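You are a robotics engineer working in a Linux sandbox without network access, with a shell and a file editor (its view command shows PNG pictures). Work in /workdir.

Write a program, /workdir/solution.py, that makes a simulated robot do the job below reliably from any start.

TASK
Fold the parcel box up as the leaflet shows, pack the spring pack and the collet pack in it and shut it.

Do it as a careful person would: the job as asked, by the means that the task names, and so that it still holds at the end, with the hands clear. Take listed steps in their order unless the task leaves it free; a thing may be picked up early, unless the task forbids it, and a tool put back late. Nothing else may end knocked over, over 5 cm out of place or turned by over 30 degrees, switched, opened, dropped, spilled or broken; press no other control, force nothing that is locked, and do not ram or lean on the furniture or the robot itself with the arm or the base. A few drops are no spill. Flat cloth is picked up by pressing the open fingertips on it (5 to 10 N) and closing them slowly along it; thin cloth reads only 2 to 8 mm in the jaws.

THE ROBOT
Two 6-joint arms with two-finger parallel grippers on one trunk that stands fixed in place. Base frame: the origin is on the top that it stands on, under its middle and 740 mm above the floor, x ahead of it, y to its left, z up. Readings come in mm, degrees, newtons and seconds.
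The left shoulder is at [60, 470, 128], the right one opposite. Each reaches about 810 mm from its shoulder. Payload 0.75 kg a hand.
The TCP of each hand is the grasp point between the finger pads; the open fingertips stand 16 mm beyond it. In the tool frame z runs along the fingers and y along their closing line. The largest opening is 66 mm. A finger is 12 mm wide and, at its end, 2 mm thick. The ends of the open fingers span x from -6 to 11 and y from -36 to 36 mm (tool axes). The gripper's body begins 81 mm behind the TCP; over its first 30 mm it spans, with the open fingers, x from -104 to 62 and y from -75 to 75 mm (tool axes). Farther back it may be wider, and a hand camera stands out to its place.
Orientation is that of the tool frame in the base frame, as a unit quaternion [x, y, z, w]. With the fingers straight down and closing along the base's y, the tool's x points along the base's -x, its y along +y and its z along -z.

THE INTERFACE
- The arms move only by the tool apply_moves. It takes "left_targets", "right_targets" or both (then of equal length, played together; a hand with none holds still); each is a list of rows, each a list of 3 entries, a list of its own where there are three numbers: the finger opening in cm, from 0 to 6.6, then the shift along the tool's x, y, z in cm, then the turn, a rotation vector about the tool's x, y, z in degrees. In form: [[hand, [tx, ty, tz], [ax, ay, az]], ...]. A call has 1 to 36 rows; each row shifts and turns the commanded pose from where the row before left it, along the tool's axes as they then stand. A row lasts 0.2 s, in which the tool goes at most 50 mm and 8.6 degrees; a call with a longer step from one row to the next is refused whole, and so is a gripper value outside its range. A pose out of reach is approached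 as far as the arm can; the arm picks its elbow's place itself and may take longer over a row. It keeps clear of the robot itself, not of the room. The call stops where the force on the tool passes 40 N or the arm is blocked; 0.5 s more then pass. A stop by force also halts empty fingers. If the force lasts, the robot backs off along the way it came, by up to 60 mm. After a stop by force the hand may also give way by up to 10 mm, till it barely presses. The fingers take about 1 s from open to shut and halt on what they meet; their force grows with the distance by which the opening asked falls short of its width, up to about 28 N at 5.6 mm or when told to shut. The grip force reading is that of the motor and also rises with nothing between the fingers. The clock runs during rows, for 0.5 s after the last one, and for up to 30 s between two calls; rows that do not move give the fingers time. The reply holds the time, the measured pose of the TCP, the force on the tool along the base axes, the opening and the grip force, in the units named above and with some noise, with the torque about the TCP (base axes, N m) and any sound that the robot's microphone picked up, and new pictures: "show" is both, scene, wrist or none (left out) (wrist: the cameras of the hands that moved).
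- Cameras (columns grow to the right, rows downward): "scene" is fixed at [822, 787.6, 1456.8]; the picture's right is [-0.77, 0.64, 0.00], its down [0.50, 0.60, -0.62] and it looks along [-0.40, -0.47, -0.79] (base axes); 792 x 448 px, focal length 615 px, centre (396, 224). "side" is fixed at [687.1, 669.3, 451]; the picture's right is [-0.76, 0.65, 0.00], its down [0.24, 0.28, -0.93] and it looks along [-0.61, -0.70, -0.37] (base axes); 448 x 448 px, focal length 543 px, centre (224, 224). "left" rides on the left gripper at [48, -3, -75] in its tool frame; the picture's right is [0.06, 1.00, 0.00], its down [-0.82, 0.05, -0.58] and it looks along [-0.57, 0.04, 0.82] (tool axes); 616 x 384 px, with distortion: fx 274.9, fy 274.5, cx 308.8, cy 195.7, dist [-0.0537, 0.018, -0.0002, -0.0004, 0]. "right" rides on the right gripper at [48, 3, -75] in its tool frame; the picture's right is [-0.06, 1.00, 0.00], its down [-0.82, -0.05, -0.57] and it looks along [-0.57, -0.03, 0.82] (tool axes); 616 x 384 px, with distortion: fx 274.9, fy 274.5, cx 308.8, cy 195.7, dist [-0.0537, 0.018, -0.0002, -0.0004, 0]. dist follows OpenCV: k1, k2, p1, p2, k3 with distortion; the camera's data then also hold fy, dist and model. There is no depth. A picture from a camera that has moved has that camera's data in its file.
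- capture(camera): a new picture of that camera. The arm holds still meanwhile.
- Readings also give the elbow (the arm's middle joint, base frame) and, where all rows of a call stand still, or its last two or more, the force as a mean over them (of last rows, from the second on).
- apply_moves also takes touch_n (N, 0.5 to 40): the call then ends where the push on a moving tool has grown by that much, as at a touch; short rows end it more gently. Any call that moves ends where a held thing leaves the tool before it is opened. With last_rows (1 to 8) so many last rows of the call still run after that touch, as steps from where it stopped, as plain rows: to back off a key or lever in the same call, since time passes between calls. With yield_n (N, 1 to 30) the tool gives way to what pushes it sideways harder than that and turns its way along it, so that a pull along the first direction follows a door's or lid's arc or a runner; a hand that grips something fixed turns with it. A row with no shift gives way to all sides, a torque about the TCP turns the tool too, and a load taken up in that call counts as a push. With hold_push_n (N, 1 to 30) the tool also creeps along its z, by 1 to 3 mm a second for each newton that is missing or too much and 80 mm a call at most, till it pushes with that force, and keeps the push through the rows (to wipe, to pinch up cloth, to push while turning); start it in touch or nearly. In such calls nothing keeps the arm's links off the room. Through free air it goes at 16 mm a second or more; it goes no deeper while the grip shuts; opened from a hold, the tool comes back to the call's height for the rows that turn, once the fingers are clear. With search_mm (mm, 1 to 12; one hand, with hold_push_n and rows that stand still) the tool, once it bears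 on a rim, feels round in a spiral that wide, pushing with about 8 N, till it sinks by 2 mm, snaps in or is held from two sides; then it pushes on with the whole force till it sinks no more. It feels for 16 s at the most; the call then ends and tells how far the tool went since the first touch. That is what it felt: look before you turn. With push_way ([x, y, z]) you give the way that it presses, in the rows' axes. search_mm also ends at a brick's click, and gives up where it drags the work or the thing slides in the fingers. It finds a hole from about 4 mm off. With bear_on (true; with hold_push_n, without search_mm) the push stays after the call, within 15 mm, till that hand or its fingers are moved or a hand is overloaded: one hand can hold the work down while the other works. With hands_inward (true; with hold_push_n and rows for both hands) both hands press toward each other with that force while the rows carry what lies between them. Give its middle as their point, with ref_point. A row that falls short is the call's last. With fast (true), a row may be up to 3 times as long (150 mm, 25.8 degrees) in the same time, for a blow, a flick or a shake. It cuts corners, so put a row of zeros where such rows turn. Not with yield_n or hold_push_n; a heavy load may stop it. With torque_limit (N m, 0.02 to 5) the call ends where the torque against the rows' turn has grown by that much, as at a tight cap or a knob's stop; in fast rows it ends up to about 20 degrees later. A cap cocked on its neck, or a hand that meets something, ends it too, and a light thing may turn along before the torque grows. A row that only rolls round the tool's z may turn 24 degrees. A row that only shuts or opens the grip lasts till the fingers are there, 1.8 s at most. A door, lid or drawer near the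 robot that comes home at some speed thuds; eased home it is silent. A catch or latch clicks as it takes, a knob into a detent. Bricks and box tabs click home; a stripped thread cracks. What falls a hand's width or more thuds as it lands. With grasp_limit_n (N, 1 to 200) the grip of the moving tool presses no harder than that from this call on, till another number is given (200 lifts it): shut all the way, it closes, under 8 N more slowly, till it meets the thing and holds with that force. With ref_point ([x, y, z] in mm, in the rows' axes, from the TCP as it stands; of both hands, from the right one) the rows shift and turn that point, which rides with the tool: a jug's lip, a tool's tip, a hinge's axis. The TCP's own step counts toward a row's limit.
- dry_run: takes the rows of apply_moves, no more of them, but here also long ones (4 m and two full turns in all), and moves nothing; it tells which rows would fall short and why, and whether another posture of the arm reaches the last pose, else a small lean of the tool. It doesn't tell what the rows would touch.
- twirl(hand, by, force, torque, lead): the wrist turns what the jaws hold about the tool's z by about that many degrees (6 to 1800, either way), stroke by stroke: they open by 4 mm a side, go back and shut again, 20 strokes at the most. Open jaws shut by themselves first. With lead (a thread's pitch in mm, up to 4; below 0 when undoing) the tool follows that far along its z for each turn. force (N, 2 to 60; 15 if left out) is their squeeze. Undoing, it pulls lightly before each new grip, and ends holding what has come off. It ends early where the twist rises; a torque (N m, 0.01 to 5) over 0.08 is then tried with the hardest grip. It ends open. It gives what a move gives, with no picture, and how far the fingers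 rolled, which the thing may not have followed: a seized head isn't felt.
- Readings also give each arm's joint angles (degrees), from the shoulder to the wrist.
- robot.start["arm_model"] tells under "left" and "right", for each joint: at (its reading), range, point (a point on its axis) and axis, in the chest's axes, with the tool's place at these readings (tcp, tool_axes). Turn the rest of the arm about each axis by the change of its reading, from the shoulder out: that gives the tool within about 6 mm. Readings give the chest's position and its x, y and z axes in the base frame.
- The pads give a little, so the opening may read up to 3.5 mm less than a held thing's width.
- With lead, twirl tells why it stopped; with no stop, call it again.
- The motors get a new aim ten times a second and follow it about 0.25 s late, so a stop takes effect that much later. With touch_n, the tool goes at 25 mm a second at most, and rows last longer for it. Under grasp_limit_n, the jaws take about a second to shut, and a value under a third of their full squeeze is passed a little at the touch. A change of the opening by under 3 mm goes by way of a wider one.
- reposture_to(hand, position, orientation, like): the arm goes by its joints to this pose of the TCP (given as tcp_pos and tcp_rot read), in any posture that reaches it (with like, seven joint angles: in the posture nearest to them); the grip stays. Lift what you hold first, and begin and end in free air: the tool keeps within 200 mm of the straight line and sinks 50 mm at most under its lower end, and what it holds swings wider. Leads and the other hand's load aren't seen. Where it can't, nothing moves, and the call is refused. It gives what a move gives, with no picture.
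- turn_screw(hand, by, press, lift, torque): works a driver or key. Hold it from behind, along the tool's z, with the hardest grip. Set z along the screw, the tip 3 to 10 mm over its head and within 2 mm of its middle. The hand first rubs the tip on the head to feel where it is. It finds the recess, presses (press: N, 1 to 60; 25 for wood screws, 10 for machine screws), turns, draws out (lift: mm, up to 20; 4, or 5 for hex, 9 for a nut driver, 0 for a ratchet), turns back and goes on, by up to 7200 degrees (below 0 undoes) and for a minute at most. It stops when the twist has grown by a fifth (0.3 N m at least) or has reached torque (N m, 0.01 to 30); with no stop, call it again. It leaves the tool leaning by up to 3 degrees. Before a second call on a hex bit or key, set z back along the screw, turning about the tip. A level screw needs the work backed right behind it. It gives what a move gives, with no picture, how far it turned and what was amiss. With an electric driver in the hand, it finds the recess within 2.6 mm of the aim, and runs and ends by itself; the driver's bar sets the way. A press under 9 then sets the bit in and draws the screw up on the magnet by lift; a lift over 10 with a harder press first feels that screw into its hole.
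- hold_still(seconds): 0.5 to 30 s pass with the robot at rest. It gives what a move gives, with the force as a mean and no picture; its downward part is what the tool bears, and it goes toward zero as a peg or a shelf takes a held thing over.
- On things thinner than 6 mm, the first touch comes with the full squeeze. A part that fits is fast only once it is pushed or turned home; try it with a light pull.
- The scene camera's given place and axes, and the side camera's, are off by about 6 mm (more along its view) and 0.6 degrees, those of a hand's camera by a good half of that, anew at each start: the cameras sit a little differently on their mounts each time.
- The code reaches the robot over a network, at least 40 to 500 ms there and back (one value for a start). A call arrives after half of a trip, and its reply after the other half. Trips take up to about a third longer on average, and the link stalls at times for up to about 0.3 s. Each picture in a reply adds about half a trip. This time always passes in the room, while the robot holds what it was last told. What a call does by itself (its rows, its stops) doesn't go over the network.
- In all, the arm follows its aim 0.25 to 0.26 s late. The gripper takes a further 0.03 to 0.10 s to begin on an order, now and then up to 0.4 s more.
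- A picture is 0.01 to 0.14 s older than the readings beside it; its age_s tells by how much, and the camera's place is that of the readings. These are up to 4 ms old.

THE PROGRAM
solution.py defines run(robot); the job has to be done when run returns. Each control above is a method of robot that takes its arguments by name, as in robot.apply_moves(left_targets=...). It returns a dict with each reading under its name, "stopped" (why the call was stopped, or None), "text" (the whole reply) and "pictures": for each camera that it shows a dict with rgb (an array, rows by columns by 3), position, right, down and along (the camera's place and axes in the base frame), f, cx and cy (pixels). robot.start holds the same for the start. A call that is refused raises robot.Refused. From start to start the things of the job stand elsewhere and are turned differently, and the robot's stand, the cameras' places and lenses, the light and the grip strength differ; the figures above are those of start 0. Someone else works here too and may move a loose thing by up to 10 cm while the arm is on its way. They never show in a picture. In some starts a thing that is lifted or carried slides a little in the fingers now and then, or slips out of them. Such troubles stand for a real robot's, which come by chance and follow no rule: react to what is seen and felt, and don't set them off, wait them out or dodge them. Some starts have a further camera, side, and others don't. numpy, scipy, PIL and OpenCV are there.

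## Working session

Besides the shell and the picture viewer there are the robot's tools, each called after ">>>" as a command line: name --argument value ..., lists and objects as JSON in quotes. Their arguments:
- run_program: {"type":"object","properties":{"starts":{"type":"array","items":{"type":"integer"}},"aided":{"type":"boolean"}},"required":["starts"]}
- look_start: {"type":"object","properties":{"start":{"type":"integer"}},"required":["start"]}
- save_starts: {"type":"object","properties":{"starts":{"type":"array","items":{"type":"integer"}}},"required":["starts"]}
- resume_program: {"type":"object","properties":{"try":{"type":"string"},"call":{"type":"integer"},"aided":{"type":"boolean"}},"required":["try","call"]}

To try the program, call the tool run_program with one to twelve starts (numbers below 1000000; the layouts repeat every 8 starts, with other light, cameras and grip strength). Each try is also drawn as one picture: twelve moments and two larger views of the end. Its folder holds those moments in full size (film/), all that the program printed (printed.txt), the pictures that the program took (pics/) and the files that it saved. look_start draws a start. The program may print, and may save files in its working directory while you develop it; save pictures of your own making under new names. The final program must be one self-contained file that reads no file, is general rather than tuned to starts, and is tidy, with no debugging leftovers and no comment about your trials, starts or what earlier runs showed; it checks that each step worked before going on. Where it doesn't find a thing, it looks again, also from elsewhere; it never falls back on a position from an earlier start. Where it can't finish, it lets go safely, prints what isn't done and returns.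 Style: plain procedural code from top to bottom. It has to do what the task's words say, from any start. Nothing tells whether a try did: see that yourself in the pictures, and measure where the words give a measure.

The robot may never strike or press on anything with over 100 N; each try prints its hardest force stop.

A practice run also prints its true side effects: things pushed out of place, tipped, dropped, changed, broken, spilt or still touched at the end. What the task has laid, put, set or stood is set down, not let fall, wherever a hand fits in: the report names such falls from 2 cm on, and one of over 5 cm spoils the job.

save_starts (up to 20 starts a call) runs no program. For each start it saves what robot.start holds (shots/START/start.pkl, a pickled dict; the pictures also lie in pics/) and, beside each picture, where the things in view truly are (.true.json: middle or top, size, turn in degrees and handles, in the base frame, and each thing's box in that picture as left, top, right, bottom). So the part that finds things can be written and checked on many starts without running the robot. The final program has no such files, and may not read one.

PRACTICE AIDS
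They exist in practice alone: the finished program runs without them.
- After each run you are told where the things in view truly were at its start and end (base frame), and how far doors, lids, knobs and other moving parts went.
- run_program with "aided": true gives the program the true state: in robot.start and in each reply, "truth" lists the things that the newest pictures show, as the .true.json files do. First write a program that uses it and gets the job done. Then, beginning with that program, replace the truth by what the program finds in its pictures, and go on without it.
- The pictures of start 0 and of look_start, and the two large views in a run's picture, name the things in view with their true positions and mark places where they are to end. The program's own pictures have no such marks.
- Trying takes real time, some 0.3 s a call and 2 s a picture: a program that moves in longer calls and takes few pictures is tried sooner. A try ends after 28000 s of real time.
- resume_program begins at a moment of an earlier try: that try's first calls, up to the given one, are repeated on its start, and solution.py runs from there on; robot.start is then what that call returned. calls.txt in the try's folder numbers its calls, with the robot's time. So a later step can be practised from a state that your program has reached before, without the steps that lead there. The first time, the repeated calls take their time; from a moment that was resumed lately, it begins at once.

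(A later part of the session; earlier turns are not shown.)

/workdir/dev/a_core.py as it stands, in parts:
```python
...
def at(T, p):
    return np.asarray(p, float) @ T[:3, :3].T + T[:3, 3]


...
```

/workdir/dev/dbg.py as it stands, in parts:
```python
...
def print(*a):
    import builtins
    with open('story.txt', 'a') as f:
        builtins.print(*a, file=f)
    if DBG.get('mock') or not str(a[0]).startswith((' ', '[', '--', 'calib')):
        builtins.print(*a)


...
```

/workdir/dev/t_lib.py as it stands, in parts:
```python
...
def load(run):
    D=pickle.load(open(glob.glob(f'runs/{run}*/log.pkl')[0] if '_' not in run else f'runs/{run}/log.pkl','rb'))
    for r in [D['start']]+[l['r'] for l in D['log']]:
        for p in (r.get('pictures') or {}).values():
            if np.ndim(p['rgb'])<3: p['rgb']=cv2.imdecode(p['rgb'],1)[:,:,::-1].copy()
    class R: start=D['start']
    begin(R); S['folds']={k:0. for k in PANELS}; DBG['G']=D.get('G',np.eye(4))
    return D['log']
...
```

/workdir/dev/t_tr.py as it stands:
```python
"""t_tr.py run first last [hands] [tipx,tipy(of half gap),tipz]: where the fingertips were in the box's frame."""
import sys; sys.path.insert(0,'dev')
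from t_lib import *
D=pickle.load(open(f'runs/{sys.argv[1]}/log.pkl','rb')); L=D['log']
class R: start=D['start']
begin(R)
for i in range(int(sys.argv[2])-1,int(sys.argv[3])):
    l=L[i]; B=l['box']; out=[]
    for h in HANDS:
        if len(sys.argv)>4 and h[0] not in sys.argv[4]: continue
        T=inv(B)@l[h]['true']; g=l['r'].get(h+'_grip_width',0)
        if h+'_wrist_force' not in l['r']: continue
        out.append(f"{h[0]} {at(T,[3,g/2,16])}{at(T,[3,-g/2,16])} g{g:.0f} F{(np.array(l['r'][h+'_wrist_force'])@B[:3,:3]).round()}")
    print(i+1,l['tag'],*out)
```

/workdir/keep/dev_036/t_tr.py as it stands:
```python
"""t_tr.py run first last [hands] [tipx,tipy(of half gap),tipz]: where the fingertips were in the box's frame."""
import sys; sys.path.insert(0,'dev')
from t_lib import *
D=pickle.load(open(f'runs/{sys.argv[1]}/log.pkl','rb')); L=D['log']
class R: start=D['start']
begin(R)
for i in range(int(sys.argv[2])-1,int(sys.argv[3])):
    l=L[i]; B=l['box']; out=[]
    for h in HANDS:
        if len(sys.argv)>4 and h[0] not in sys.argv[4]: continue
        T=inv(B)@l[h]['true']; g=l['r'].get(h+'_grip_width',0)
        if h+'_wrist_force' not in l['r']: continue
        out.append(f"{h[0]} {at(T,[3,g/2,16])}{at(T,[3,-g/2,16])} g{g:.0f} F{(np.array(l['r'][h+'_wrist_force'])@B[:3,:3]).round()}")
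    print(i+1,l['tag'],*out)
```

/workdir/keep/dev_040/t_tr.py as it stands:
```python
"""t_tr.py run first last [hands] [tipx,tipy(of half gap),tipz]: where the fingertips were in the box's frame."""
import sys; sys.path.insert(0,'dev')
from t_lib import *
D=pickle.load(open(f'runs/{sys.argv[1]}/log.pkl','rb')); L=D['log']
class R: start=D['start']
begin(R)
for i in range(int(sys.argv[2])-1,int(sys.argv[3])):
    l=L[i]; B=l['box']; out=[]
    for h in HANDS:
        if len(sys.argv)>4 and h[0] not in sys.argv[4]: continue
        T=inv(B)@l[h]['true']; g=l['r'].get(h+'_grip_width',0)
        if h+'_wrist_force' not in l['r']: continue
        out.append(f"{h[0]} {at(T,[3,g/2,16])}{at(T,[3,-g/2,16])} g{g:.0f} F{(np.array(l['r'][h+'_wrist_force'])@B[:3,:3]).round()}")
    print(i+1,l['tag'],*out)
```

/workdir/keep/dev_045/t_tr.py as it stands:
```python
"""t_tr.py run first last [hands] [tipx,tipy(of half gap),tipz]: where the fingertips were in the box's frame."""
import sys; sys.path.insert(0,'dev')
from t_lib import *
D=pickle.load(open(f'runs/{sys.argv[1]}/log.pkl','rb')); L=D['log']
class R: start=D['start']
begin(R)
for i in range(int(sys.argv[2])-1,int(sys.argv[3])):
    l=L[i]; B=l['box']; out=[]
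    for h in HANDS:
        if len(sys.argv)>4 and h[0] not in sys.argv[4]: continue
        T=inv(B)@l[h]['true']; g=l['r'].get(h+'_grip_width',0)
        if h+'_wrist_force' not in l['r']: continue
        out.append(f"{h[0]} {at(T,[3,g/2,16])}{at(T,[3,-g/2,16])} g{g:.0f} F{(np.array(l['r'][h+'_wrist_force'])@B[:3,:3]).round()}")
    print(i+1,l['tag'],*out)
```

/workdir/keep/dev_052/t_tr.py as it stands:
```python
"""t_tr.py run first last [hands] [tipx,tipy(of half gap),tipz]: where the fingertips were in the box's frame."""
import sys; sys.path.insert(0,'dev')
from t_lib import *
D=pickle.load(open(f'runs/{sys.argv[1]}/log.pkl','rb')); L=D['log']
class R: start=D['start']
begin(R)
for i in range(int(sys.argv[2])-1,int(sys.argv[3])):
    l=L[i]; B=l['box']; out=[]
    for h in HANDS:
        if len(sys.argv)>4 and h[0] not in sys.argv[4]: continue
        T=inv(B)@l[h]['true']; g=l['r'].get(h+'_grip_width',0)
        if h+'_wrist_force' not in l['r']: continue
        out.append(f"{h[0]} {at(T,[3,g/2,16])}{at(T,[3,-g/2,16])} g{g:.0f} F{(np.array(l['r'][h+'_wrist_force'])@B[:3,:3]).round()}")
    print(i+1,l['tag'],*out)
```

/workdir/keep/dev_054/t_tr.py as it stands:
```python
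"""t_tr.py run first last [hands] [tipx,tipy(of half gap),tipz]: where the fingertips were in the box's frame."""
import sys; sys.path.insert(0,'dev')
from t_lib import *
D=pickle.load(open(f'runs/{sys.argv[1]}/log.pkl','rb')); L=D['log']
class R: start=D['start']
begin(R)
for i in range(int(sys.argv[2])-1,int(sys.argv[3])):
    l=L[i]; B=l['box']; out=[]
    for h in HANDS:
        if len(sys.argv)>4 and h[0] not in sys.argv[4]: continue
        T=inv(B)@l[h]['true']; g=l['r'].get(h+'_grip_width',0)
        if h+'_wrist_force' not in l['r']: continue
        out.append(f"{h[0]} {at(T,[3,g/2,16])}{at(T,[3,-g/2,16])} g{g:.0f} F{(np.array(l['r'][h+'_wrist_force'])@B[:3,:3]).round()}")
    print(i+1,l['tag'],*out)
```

```bash
cd /workdir; for s in 103 102 110; do echo == $s; cut -c1-200 runs/055_start$s/story.txt; done; ls runs/055_start103 runs/055_start103/film
```

```text
== 103
calibrated 7 [155.1   9.5] [ 0.6 -0.4  0.4 -2.1  0.3  1.3] [-0.9  0.4 -0.2  2.8  1.2  4.1]
[10] t=47 look q0.72 [155.3   9.5] err[ 0.2 -0.2 -0.1] moved[-0.1  0.1  0.1] |
-- 13 the spring pack 11
  [14] spring clear 0.93 [ 266.8 -289.2    0. ] 165 (array([ 267.5, -289.3,    9. ]), -15.0, 0)
      r at[127.4 293.9   3.2] off[-0.3 -0.2  0.2] F[ 2.2 -2.6 13.5] g44.0
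  [21] spring clear 0.96 [156.7  42.5   3. ] 178 (array([157.4,  42.7,  12. ]), -3.0, 0)
[23] t=82 look q0.72 [155.3   9.5] err[ 0.2 -0.2 -0.1] moved[-0.2  0.2  0.1] |
-- 14 the collet pack 25
  [27] collet clear 0.93 [  31.7 -337.3    0. ] 23 (array([  32.5, -337.3,    9. ]), 22.0, 0)
  [34] collet clear 0.00 None None (array([  23.5, -435.3,    9. ]), 16.0, 0)
Trouble with the collet pack: the collet pack is not where it was drawn to.
    in put_pack:1078
[44] t=129 look q0.72 [155.1   9.5] err[ 0.1 -0.1 -0.1] moved[-0.2  0.2  0.1] |
Trouble with the collet pack: the collet pack is not to be seen.
    in put_pack:1074 find_pack:1050
[58] t=156 look q0.72 [155.2   9.4] err[ 0.2 -0.  -0.1] moved[-0.1  0.1  0.1] |
Trouble with the collet pack: the collet pack is not to be seen.
    in put_pack:1074 find_pack:1050
[72] t=182 look q0.71 [155.2   9.4] err[ 0.2 -0.1 -0.1] moved[-0.2  0.   0.1] |
Trouble with the collet pack: the collet pack is not to be seen.
    in put_pack:1074 find_pack:1050
[86] t=208 look q0.72 [155.2   9.5] err[ 0.2 -0.2 -0.1] moved[-0.2  0.1  0.1] |
STUCK the collet pack keeps going wrong
== 102
calibrated 7 [195.8  33.9] [ 0.1  0.1 -0.2  0.   1.9 -2.3] [ 1.3 -0.6  1.  -4.9  0.5 -2.8]
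[10] t=46 look q0.61 [196.2  33.9] err[ 0.5 -0.   0.1] moved[-0.1 -0.  -0. ] |
-- 13 the spring pack 11
  [14] spring clear 0.84 [ -6.6 272.5   0. ] 138 (array([ -6.8, 272.3,   9. ]), 139.0, 0)
      l at[-138.   275.5    1.9] off[ 1.  -1.8 -1.1] F[ 0.7 -1.   1.8] g0.2
Trouble with the spring pack: the left hand's grip reads 0.2 mm.
    in put_pack:1083 check_grip:671
[26] t=82 look q0.61 [196.2  33.8] err[ 0.5 -0.1  0.1] moved[-0.5  0.  -0.1] |
  [30] spring clear 0.91 [ 65.7 315.9   0. ] 150 (array([ 66.3, 315.1,   9. ]), 150.0, 0)
  [37] spring clear 1.04 [105.1 243.3   0. ] 150 (array([104.2, 243. ,   9. ]), 150.0, 0)
      l at[-35.4 221.9   2.9] off[ 1.3 -1.1 -0.1] F[ 0.1 -0.4  7.4] g44.2
  [44] spring clear 0.86 [204.    1.8   3. ] 12 (array([204.6,   0.8,  12. ]), -166.0, 0)
[46] t=128 look q0.59 [209.1  -1.6] err[ 0.1 -0.4 -0.1] moved[  4.1 -37.1  -0.4] |
-- 14 the collet pack 49
  [50] collet clear 0.92 [217.3 324.4   0. ] 150 (array([218.3, 323.8,   9. ]), 151.0, 0)
      l at[ 84.6 314.9   2.7] off[-0.1  1.5 -0.3] F[-0.6 -0.3  6.5] g44.4
  [57] collet clear 0.23 [205.2  31.5   3. ] 15 (array([203.7,  29.8,  24. ]), -166.0, 36)
[59] t=159 look q0.58 [209.3  -2.6] err[-0.1 -0.4 -0.2] moved[ 0.  -0.7  0.1] |
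DONE
== 110
calibrated 7 [195.9  34.1] [ 0.1  0.1 -0.3 -0.   2.  -2.3] [ 1.3 -0.6  0.8 -4.8  0.6 -2.6]
[10] t=45 look q0.64 [196.2  33.9] err[ 0.3 -0.2 -0. ] moved[-0.1 -0.  -0. ] |
-- 13 the spring pack 11
  [14] spring clear 0.74 [ -7.  273.7   0. ] 138 (array([ -6.6, 272.5,   9. ]), 139.0, 0)
STOP stopped in row 4 (left hand): the force on the tool passed its limit at 60 N (the readings are from after the stop); the commanded pose is now the measured one []
Trouble with the spring pack: stopped in row 4 (left hand): the force on the tool passed its limit at 60 N (the readings are from after the stop); the commanded pose is now the measured one.
    in put_pack:1081 move:272 play:231
[26] t=78 look q0.64 [196.2  33.9] err[ 0.4 -0.2 -0. ] moved[-0.3  0.2  0. ] |
  [30] spring clear 0.78 [ 45.9 301.5   0. ] 148 (array([ 45.5, 300.4,   9. ]), 148.0, 0)
  [37] spring clear 0.77 [ 77.9 240.9   0. ] 148 (array([ 78.3, 240.3,   9. ]), 148.0, 0)
      l at[-63.3 227.4   2.9] off[ 0.9  0.6 -0.1] F[-2.5 -1.   8.1] g44.3
  [44] spring clear 0.78 [204.3   0.6   3. ] 15 (array([205.7,   1. ,  12. ]), -166.0, 0)
ASTRAY right (np.float64(6.445191017051492), np.float64(0.831489430343057))
[46] t=123 look q0.61 [211.3  -0.8] err[ 0.5 -0.2  0.1] moved[  6.1 -37.1   0. ] |
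-- 14 the collet pack 49
  [50] collet clear 0.87 [217.8 324.5   0. ] 150 (array([218.6, 323.9,   9. ]), 151.0, 0)
      l at[ 86.6 312.1   3.6] off[ 0.8 -0.3  0.6] F[ 0.6 -2.3 11.4] g44.3
  [57] collet clear 0.12 [205.9  31.9   3. ] 15 (array([202.8,  31. ,  23. ]), -166.0, 36)
Trouble with the collet pack: the collet pack is not in the box.
    in put_pack:1090
[67] t=166 look q0.60 [212.2  -4.5] err[0.5 0.1 0.1] moved[-0.5 -3.9 -0.1] |
  [71] collet clear 0.12 [204.5  34.9   0. ] 15 (array([202.8,  31. ,  23. ]), -166.0, 36)
  [75] collet clear 0.14 [204.   34.1   0. ] 15 (array([202.8,  31. ,  23. ]), -166.0, 36)
Trouble with the collet pack: the collet pack is not to be seen.
    in put_pack:1074 find_pack:1050
[85] t=215 look q0.60 [212.1  -4.7] err[ 0.4 -0.1  0.1] moved[-0.5 -0.1 -0.1] |
  [89] collet clear 0.75 [207.3  33.4   0. ] 15 (array([202.8,  31. ,  23. ]), -166.0, 36)
      l at[ 8.9 29.4 20.2] off[ 1.5 -8.8 17.2] F[ 0.1 -4.3 23.4] g17.7
Trouble with the collet pack: the left hand's grip reads 17.7 mm.
    in put_pack:1083 check_grip:671
[101] t=250 look q0.60 [213.2  -6. ] err[ 0.5 -0.1  0.2] moved[ 0.2 -1.4 -0.2] |
Trouble with the collet pack: the collet pack is not to be seen.
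    in put_pack:1074 find_pack:1050
[115] t=274 look q0.60 [212.6  -6. ] err[-0.1  0.1  0.2] moved[-0.5  0.1 -0.2] |
STUCK the collet pack keeps going wrong
runs/055_start103:
calls.txt
ck13.pkl
ck14.pkl
film
film.png
log.pkl
pics
printed.txt
solution.py
story.txt

runs/055_start103/film:
00_0s.png
01_14s.png
02_34s.png
03_57s.png
04_75s.png
05_91s.png
06_105s.png
07_128s.png
08_144s.png
09_162s.png
10_184s.png
11_209s.png
```

View /workdir/runs/055_start103/film.png

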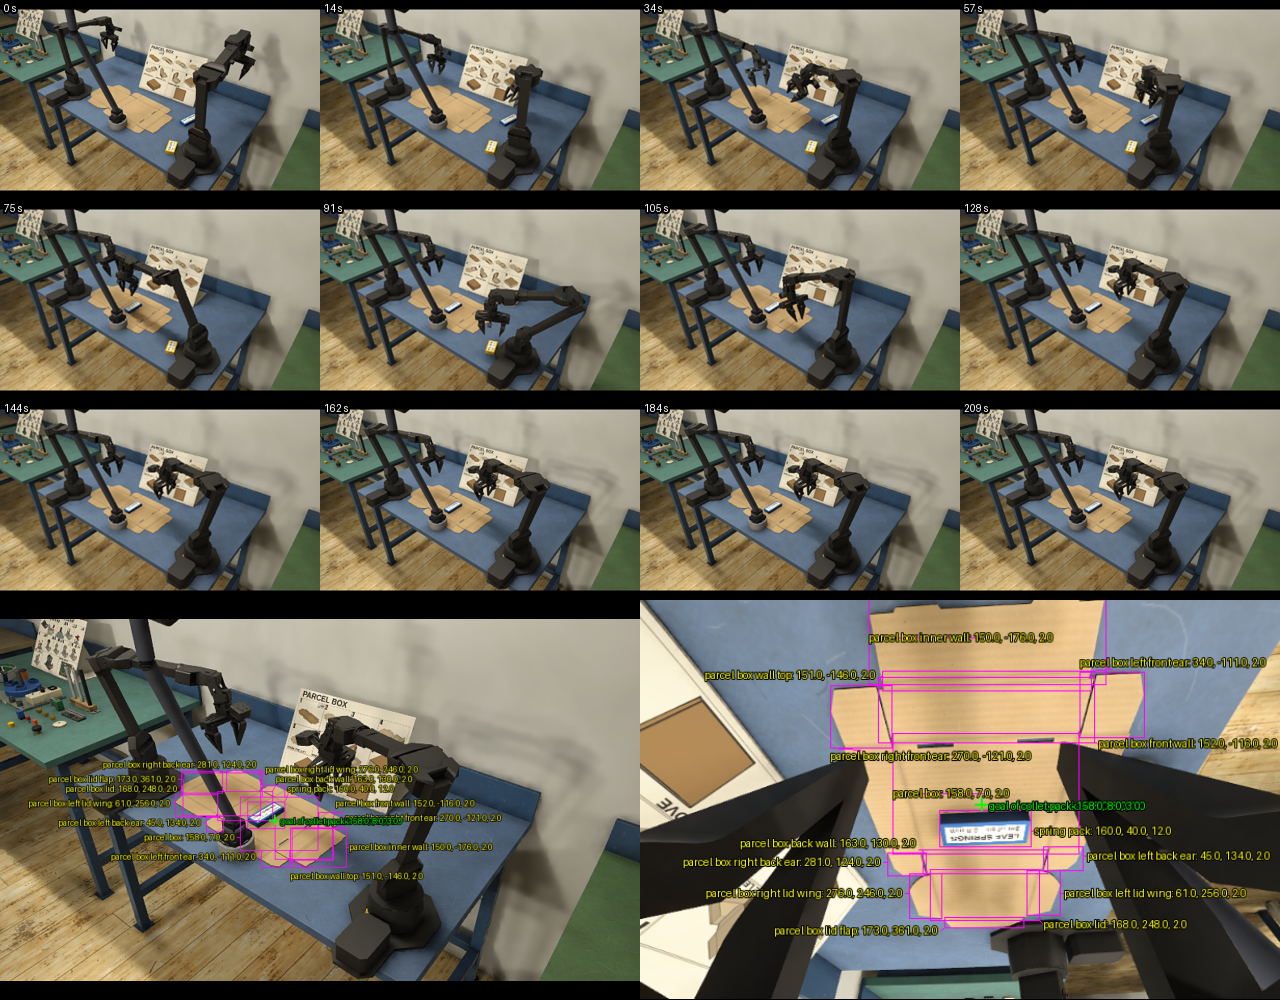

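```bash
cd /workdir; cat > dev/t_moves.py <<'E'
"""List jumps of the packs in the logs."""
import pickle,glob,numpy as np,sys
for f in sorted(glob.glob('runs/*/log.pkl')):
    n=f.split('/')[1]
    if int(n[:3])<int(sys.argv[1]): continue
    try: D=pickle.load(open(f,'rb'))
    except Exception as e: continue
    last={}; out=[]
    for i,r in enumerate([D['start']]+[l['r'] for l in D['log']]):
        for t in r.get('truth') or []:
            if t['name'].endswith('pack'):
                c=np.array(t['centre'])
                if t['name'] in last and np.linalg.norm(c-last[t['name']][0])>8 and abs(c[2]-9)<1: out.append(f"{t['name'][:3]} {last[t['name']][0][:2].round()}->{c[:2].round()} t{last[t['name']][1]:.0f}-{r['t']:.0f}")
                last[t['name']]=c,r['t']
    if out: print(n,*out,sep=' | ')
E
python3 dev/t_moves.py 36; cat runs/055_start102/calls.txt | sed -n 12,22p | cut -c1-150
```

```text
12 48.0 s apply_moves
13 48.2 s capture
14 49.3 s apply_moves
15 55.0 s apply_moves
16 55.9 s apply_moves
17 58.2 s apply_moves
18 61.5 s apply_moves
19 63.1 s apply_moves
20 64.6 s apply_moves
21 66.1 s apply_moves
22 67.6 s apply_movesTraceback (most recent call last):
  File "/workdir/dev/t_moves.py", line 14, in <module>
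    last[t['name']]=c,r['t']
                      ~^^^^^
KeyError: 't'
```

```bash
cd /workdir; sed -i "s/r\['t'\]:.0f/r.get('t',-1):.0f/; s/=c,r\['t'\]/=c,r.get('t',-1)/" dev/t_moves.py; python3 dev/t_moves.py 36 | cut -c1-260
```

```text
049_start31 | spr [ 274. -266.]->[ 275. -274.] t498-500 | spr [ 276. -282.]->[ 281. -249.] t522-523 | spr [ 282. -246.]->[ 281. -261.] t532-534 | spr [ 281. -261.]->[ 285. -275.] t547-553 | spr [ 286. -276.]->[ 289. -268.] t556-557 | spr [ 287. -273.]->[ 288. 
052_start31 | col [  34. -340.]->[  58. -242.] t833-836
053_start32 | spr [ 79. 306.]->[ 93. 248.] t788-790
053_start33 | spr [ 13. 286.]->[ 20. 252.] t798-800
053_start37 | spr [  4. 331.]->[ 27. 242.] t806-809 | col [189. 345.]->[222. 311.] t860-863
054_start43 | spr [ 67. 313.]->[ 83. 249.] t729-731 | col [200. 322.]->[216. 304.] t779-781
054_start44 | spr [ 49. 296.]->[ 59. 250.] t736-738
055_start100 | spr [ 49. 296.]->[ 77. 248.] t60-62
055_start101 | spr [  4. 331.]->[ 59. 227.] t65-69 | col [189. 345.]->[237. 325.] t114-115 | col [237. 325.]->[256. 303.] t117-119
055_start102 | spr [ -2. 275.]->[ 71. 318.] t56-58 | spr [ 71. 318.]->[109. 246.] t97-100
055_start103 | col [  35. -340.]->[  28. -413.] t96-98 | col [  28. -413.]->[  26. -438.] t98-100
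055_start104 | spr [ 79. 306.]->[ 88. 248.] t64-66
055_start105 | spr [ 13. 286.]->[ 35. 245.] t59-61
055_start107 | spr [ 67. 313.]->[ 73. 244.] t72-75 | col [200. 322.]->[218. 303.] t132-134
055_start108 | spr [ 49. 296.]->[ 77. 249.] t60-62
055_start109 | spr [  4. 331.]->[ 58. 226.] t60-64 | col [189. 345.]->[222. 311.] t108-110
055_start110 | spr [ -2. 275.]->[ 50. 304.] t54-56 | spr [ 50. 303.]->[ 83. 243.] t93-96
055_start111 | col [  35. -340.]->[  64. -243.] t91-95
```

```bash
cd /workdir; cat > dev/t_x.py <<'E'
import sys; sys.path.insert(0,'dev')
from t_lib import *
run,a,b,h=sys.argv[1],int(sys.argv[2]),int(sys.argv[3]),sys.argv[4]
L=load(run)
for i in range(a,b):
    l=L[i]; r=l['r']
    if 't' not in r or h+'_grip_width' not in r: continue
    print(i,round(r['t'],1),'tip',at(l[h]['true'],[0,0,16]).round(),'aim',at(l[h]['aim'],[0,0,16]).round(),'F',r[h+'_wrist_force'],r[h+'_grip_width'],np.degrees(l[h]['q']).round(),[(t['name'][:3],t['centre'],t.get('turn')) for t in r['truth'] if 'pack' in t['name']],[x for x in r['text'].split('\n') if 'heard' in x])
E
python3 dev/t_x.py 055_start102 11 18 left; python3 dev/t_x.py 055_start110 11 18 left; python3 dev/t_x.py 055_start103 24 34 right; python3 dev/t_x.py 055_start111 24 34 right
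```

```text
11 49.3 tip [170. 224. 170.] aim [171. 223. 170.] F [1.5, -2.1, 0.5] 65.9 [ 64. -24. 122.   2.  70. -10.] [('spr', [-2.0, 275.0, 9.0], None), ('col', [223.0, 327.0, 9.0], None)] []
12 55.0 tip [-37. 302. 119.] aim [-38. 301. 118.] F [-2.4, -5.5, 1.6] 65.9 [121. -29. 136.  -0.  72.  83.] [('spr', [-2.0, 275.0, 9.0], None), ('col', [223.0, 327.0, 9.0], None)] []
13 55.9 tip [-37. 302. 119.] aim [-38. 301. 118.] F [-2.7, -5.2, 1.8] 65.9 [121. -29. 136.  -0.  72.  83.] [('spr', [-2.0, 275.0, 9.0], None), ('col', [223.0, 327.0, 9.0], None)] []
14 58.2 tip [ -2. 269.  30.] aim [ -4. 270.  28.] F [-1.6, -0.9, 5.2] 65.9 [107. -16. 145.  -0.  50.  67.] [('spr', [71.0, 318.0, 9.0], None), ('col', [223.0, 327.0, 9.0], None)] []
15 61.5 tip [ -3. 269.   2.] aim [ -4. 270.   3.] F [0.9, -0.8, 1.8] 0.2 [108. -11. 147.  -0.  42.  68.] [('spr', [71.0, 318.0, 9.0], None), ('col', [223.0, 327.0, 9.0], None)] []
16 63.1 tip [ -2. 266.   2.] aim [ -3. 269.   2.] F [1.8, 6.1, 0.1] 0.2 [108. -10. 147.  -1.  42.  68.] [('spr', [71.0, 318.0, 9.0], None), ('col', [223.0, 327.0, 9.0], None)] []
17 64.6 tip [ -2. 265.   2.] aim [ -3. 269.   2.] F [0.3, 3.8, 0.0] 0.2 [108. -10. 147.  -1.  42.  68.] [('spr', [71.0, 318.0, 9.0], None), ('col', [223.0, 327.0, 9.0], None)] []
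11 48.1 tip [171. 223. 169.] aim [171. 223. 170.] F [2.4, -3.4, 2.8] 66.0 [ 64. -24. 122.   2.  70. -11.] [('spr', [-2.0, 275.0, 9.0], None), ('col', [223.0, 327.0, 9.0], None)] []
12 53.5 tip [-24. 288. 117.] aim [-26. 288. 118.] F [-2.5, -6.3, 1.6] 66.0 [116. -28. 135.  -1.  71.  78.] [('spr', [-2.0, 275.0, 9.0], None), ('col', [223.0, 327.0, 9.0], None)] []
13 54.3 tip [-24. 288. 117.] aim [-26. 288. 118.] F [-1.6, -5.8, 0.7] 66.0 [116. -28. 135.  -1.  71.  78.] [('spr', [-2.0, 275.0, 9.0], None), ('col', [223.0, 327.0, 9.0], None)] []
14 56.4 tip [ -3. 272.  28.] aim [ -5. 272.  28.] F [-0.9, -1.6, 3.8] 66.0 [109. -16. 146.  -1.  49.  69.] [('spr', [50.0, 304.0, 9.0], None), ('col', [223.0, 327.0, 9.0], None)] []
15 58.0 tip [ -3. 270.  19.] aim [ -5. 272.   3.] F [-1.5, -0.7, 7.5] 62.8 [108. -15. 146.  -1.  46.  69.] [('spr', [49.0, 302.0, 9.0], None), ('col', [223.0, 327.0, 9.0], None)] []
16 60.2 tip [ -3. 271.  19.] aim [ -3. 270.  19.] F [0.9, 1.1, -2.7] 0.0 [109. -15. 146.  -1.  47.  69.] [('spr', [50.0, 303.0, 9.0], None), ('col', [223.0, 327.0, 9.0], None)] []
17 61.7 tip [ -3. 271.  19.] aim [ -3. 270.  19.] F [1.4, 0.9, -1.5] 0.0 [109. -15. 146.  -1.  47.  69.] [('spr', [50.0, 303.0, 9.0], None), ('col', [223.0, 327.0, 9.0], None)] []
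24 85.2 tip [ 166. -182.  169.] aim [ 167. -181.  170.] F [1.6, 5.5, 1.0] 65.9 [ 68. -16. 116.   1.  70. -25.] [('spr', [160.0, 40.0, 12.0], None), ('col', [35.0, -340.0, 9.0], None)] []
25 91.4 tip [   9. -353.  118.] aim [   8. -354.  118.] F [-1.1, 5.2, 0.9] 65.9 [114. -45. 144.  -3.  79.  84.] [('spr', [160.0, 40.0, 12.0], None), ('col', [35.0, -340.0, 9.0], None)] []
26 92.4 tip [   9. -353.  117.] aim [   8. -354.  118.] F [-1.4, 6.0, 0.5] 65.9 [114. -45. 144.  -3.  79.  84.] [('spr', [160.0, 40.0, 12.0], None), ('col', [35.0, -340.0, 9.0], None)] []
27 96.2 tip [  30. -334.  114.] aim [  30. -335.  114.] F [-0.4, -4.5, -2.0] 29.8 [ 92. -21. 135.   5.  89.  12.] [('spr', [160.0, 40.0, 12.0], None), ('col', [35.0, -340.0, 9.0], None)] []
28 98.0 tip [  31. -334.   32.] aim [  30. -335.   31.] F [0.1, 0.6, 4.6] 29.8 [ 91. -11. 144.   5.  69.  10.] [('spr', [160.0, 40.0, 12.0], None), ('col', [28.0, -413.0, 9.0], None)] []
29 99.6 tip [  31. -334.   18.] aim [  31. -336.   17.] F [-0.4, 1.5, 4.2] 29.8 [ 92.  -8. 145.   5.  66.   9.] [('spr', [160.0, 40.0, 12.0], None), ('col', [26.0, -438.0, 9.0], None)] []
30 103.0 tip [  62. -234.   17.] aim [  62. -235.   16.] F [-1.2, -7.0, 0.2] 29.8 [ 86.   8. 124.   3.  71.   5.] [('spr', [160.0, 40.0, 12.0], None), ('col', [26.0, -438.0, 9.0], None)] []
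31 105.0 tip [  61. -236.  110.] aim [  60. -237.  109.] F [-0.8, 0.2, -5.5] 29.8 [ 86.  -2. 117.   2.  89.   7.] [('spr', [160.0, 40.0, 12.0], None), ('col', [26.0, -438.0, 9.0], None)] []
32 108.6 tip [  37. -249.  119.] aim [  37. -250.  118.] F [0.0, 6.1, 2.0] 66.2 [ 97. -23. 131.  -3.  71.  69.] [('spr', [160.0, 40.0, 12.0], None), ('col', [26.0, -438.0, 9.0], None)] []
33 109.7 tip [  37. -249.  119.] aim [  37. -250.  118.] F [-0.4, 5.6, 1.3] 66.2 [ 97. -23. 131.  -3.  71.  69.] [('spr', [160.0, 40.0, 12.0], None), ('col', [26.0, -438.0, 9.0], None)] []
24 77.9 tip [ 166. -182.  170.] aim [ 166. -181.  170.] F [2.5, 5.1, 0.4] 66.1 [ 68. -16. 116.   1.  70. -25.] [('spr', [159.0, 40.0, 12.0], None), ('col', [35.0, -340.0, 9.0], None)] []
25 83.8 tip [   8. -339.  117.] aim [   8. -339.  118.] F [-0.4, 5.9, 1.4] 66.1 [112. -42. 143.  -3.  77.  92.] [('spr', [159.0, 40.0, 12.0], None), ('col', [35.0, -340.0, 9.0], None)] []
26 84.6 tip [   8. -339.  117.] aim [   8. -339.  118.] F [-0.5, 5.7, 1.6] 66.1 [112. -42. 143.  -3.  77.  92.] [('spr', [159.0, 40.0, 12.0], None), ('col', [35.0, -340.0, 9.0], None)] []
27 88.4 tip [  30. -335.  115.] aim [  29. -335.  114.] F [0.4, -4.0, -1.2] 30.0 [ 92. -21. 135.   5.  90.  12.] [('spr', [159.0, 40.0, 12.0], None), ('col', [35.0, -340.0, 9.0], None)] []
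28 90.0 tip [  29. -334.   32.] aim [  29. -335.   31.] F [0.1, 0.6, 4.8] 30.0 [ 92. -10. 144.   5.  70.   9.] [('spr', [159.0, 40.0, 12.0], None), ('col', [35.0, -340.0, 9.0], None)] []
29 91.4 tip [  29. -334.   19.] aim [  30. -336.   17.] F [-1.2, 1.7, 15.1] 30.1 [ 92.  -8. 145.   6.  66.   9.] [('spr', [159.0, 40.0, 12.0], None), ('col', [35.0, -340.0, 9.0], None)] []
30 94.6 tip [  59. -238.   19.] aim [  60. -237.   16.] F [-2.0, -9.5, 7.8] 30.1 [ 86.   8. 125.   3.  71.   5.] [('spr', [159.0, 40.0, 12.0], None), ('col', [64.0, -243.0, 9.0], None)] []
31 96.3 tip [  60. -238.  109.] aim [  59. -238.  109.] F [1.1, -0.1, -4.1] 29.9 [ 86.  -3. 117.   2.  89.   7.] [('spr', [159.0, 40.0, 12.0], None), ('col', [64.0, -243.0, 9.0], None)] []
32 99.7 tip [  36. -250.  119.] aim [  35. -250.  118.] F [-0.1, 5.1, 1.6] 65.9 [ 97. -23. 131.  -2.  71.  69.] [('spr', [159.0, 40.0, 12.0], None), ('col', [64.0, -243.0, 9.0], None)] []
33 100.5 tip [  36. -250.  119.] aim [  35. -250.  118.] F [-0.8, 5.7, 2.0] 65.9 [ 97. -23. 131.  -2.  71.  69.] [('spr', [159.0, 40.0, 12.0], None), ('col', [64.0, -243.0, 9.0], None)] []
```

```bash
cd /workdir; cat > dev/t_x.py <<'E'
import pickle,glob,re,collections
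c=collections.Counter()
for f in sorted(glob.glob('runs/05[2-4]*/log.pkl')):
    L=pickle.load(open(f,'rb'))['log']; tag=''
    for l in L:
        tag=l['tag'] or tag
        s=l['r'].get('stopped') or ''
        if 'left the tool' in s:
            h=re.search(r'\((\w+) hand',s)[1]; c[tag,round(l['r'][h+'_grip_width']/10)*10]+=1
print(c)
E
python3 dev/t_x.py; python3 dev/t_tr.py 054_start46 21 32 | cut -c1-200
```

```text
Counter({('astride', 30): 10, ('rolled', 30): 5, ('astride', 40): 3, ('back', 10): 1, ('look', 50): 1, ('astride', 50): 1})
21 look l [ 51.6 193.8 169.2][-14.3 193.6 169.2] g66 F[ 2. -6.  2.] r [ -12.5 -193.8  169.6][  53.3 -194.1  169.9] g66 F[-3. -3. -4.]
22  l [19.9 15.7 93.8][-20.1  15.8  93.8] g40 F[-2. 11. -1.] r [ -20.5 -219.8   94.3][  19.4 -219.9   94.2] g40 F[1. 1. 4.]
23  l [18.1 15.5 17.1][-21.9  15.6  17.2] g40 F[ 1. -4.  3.] r [ -18.1 -220.3   16.6][  21.8 -220.4   16.8] g40 F[2. 1. 4.]
24  l [18.1 15.4  4.3][-21.9  15.8   4.4] g40 F[-0. -2. 12.] r [ -20.6 -221.3    3.1][  19.4 -221.2    3.1] g40 F[ 2.  1. 10.]
25  l [19.8 16.5  4.4][-20.2  16.4   4.5] g40 F[-3. 10. 10.] r [ -19.7 -222.1    3.5][  20.  -222.1    3.5] g40 F[7. 5. 2.]
26  l [19.8 16.4  4.3][-20.2  16.3   4.5] g40 F[-4. 13. 11.] r [ -20.3 -220.1    2.9][  19.8 -220.     3.1] g40 F[-4. -9.  5.]
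27  l [19.8 16.5  4.3][-20.1  16.4   4.6] g40 F[-3. 15. 11.] r [ -20.2 -219.7    2.8][  20.  -219.5    3. ] g40 F[-4. -8.  5.]
28 slid
29  l [19.1 14.8  9.8][-20.8  14.7  10. ] g40 F[ 1. -4. -4.] r [ -20.4 -220.4   10.6][  19.6 -220.4   10.4] g40 F[ 0. -0. -6.]
30  l [19.5 15.9 93.4][-20.4  16.   93.4] g40 F[-0.  1. -5.] r [ -19.4 -220.4   94.3][  20.6 -220.8   94.4] g40 F[ 0.  0. -6.]
31  l [ 52.1 192.5 169.7][-14.  192.8 169.9] g66 F[ 3. -6.  2.] r [ -13.  -194.3  169.9][  52.8 -194.6  169.9] g66 F[-3. -6. -5.]
32 look l [ 52.  192.7 169.6][-14.1 193.1 169.7] g66 F[ 3. -6.  2.] r [ -12.9 -194.2  170.2][  52.9 -194.5  170.2] g66 F[-4. -4. -4.]
```

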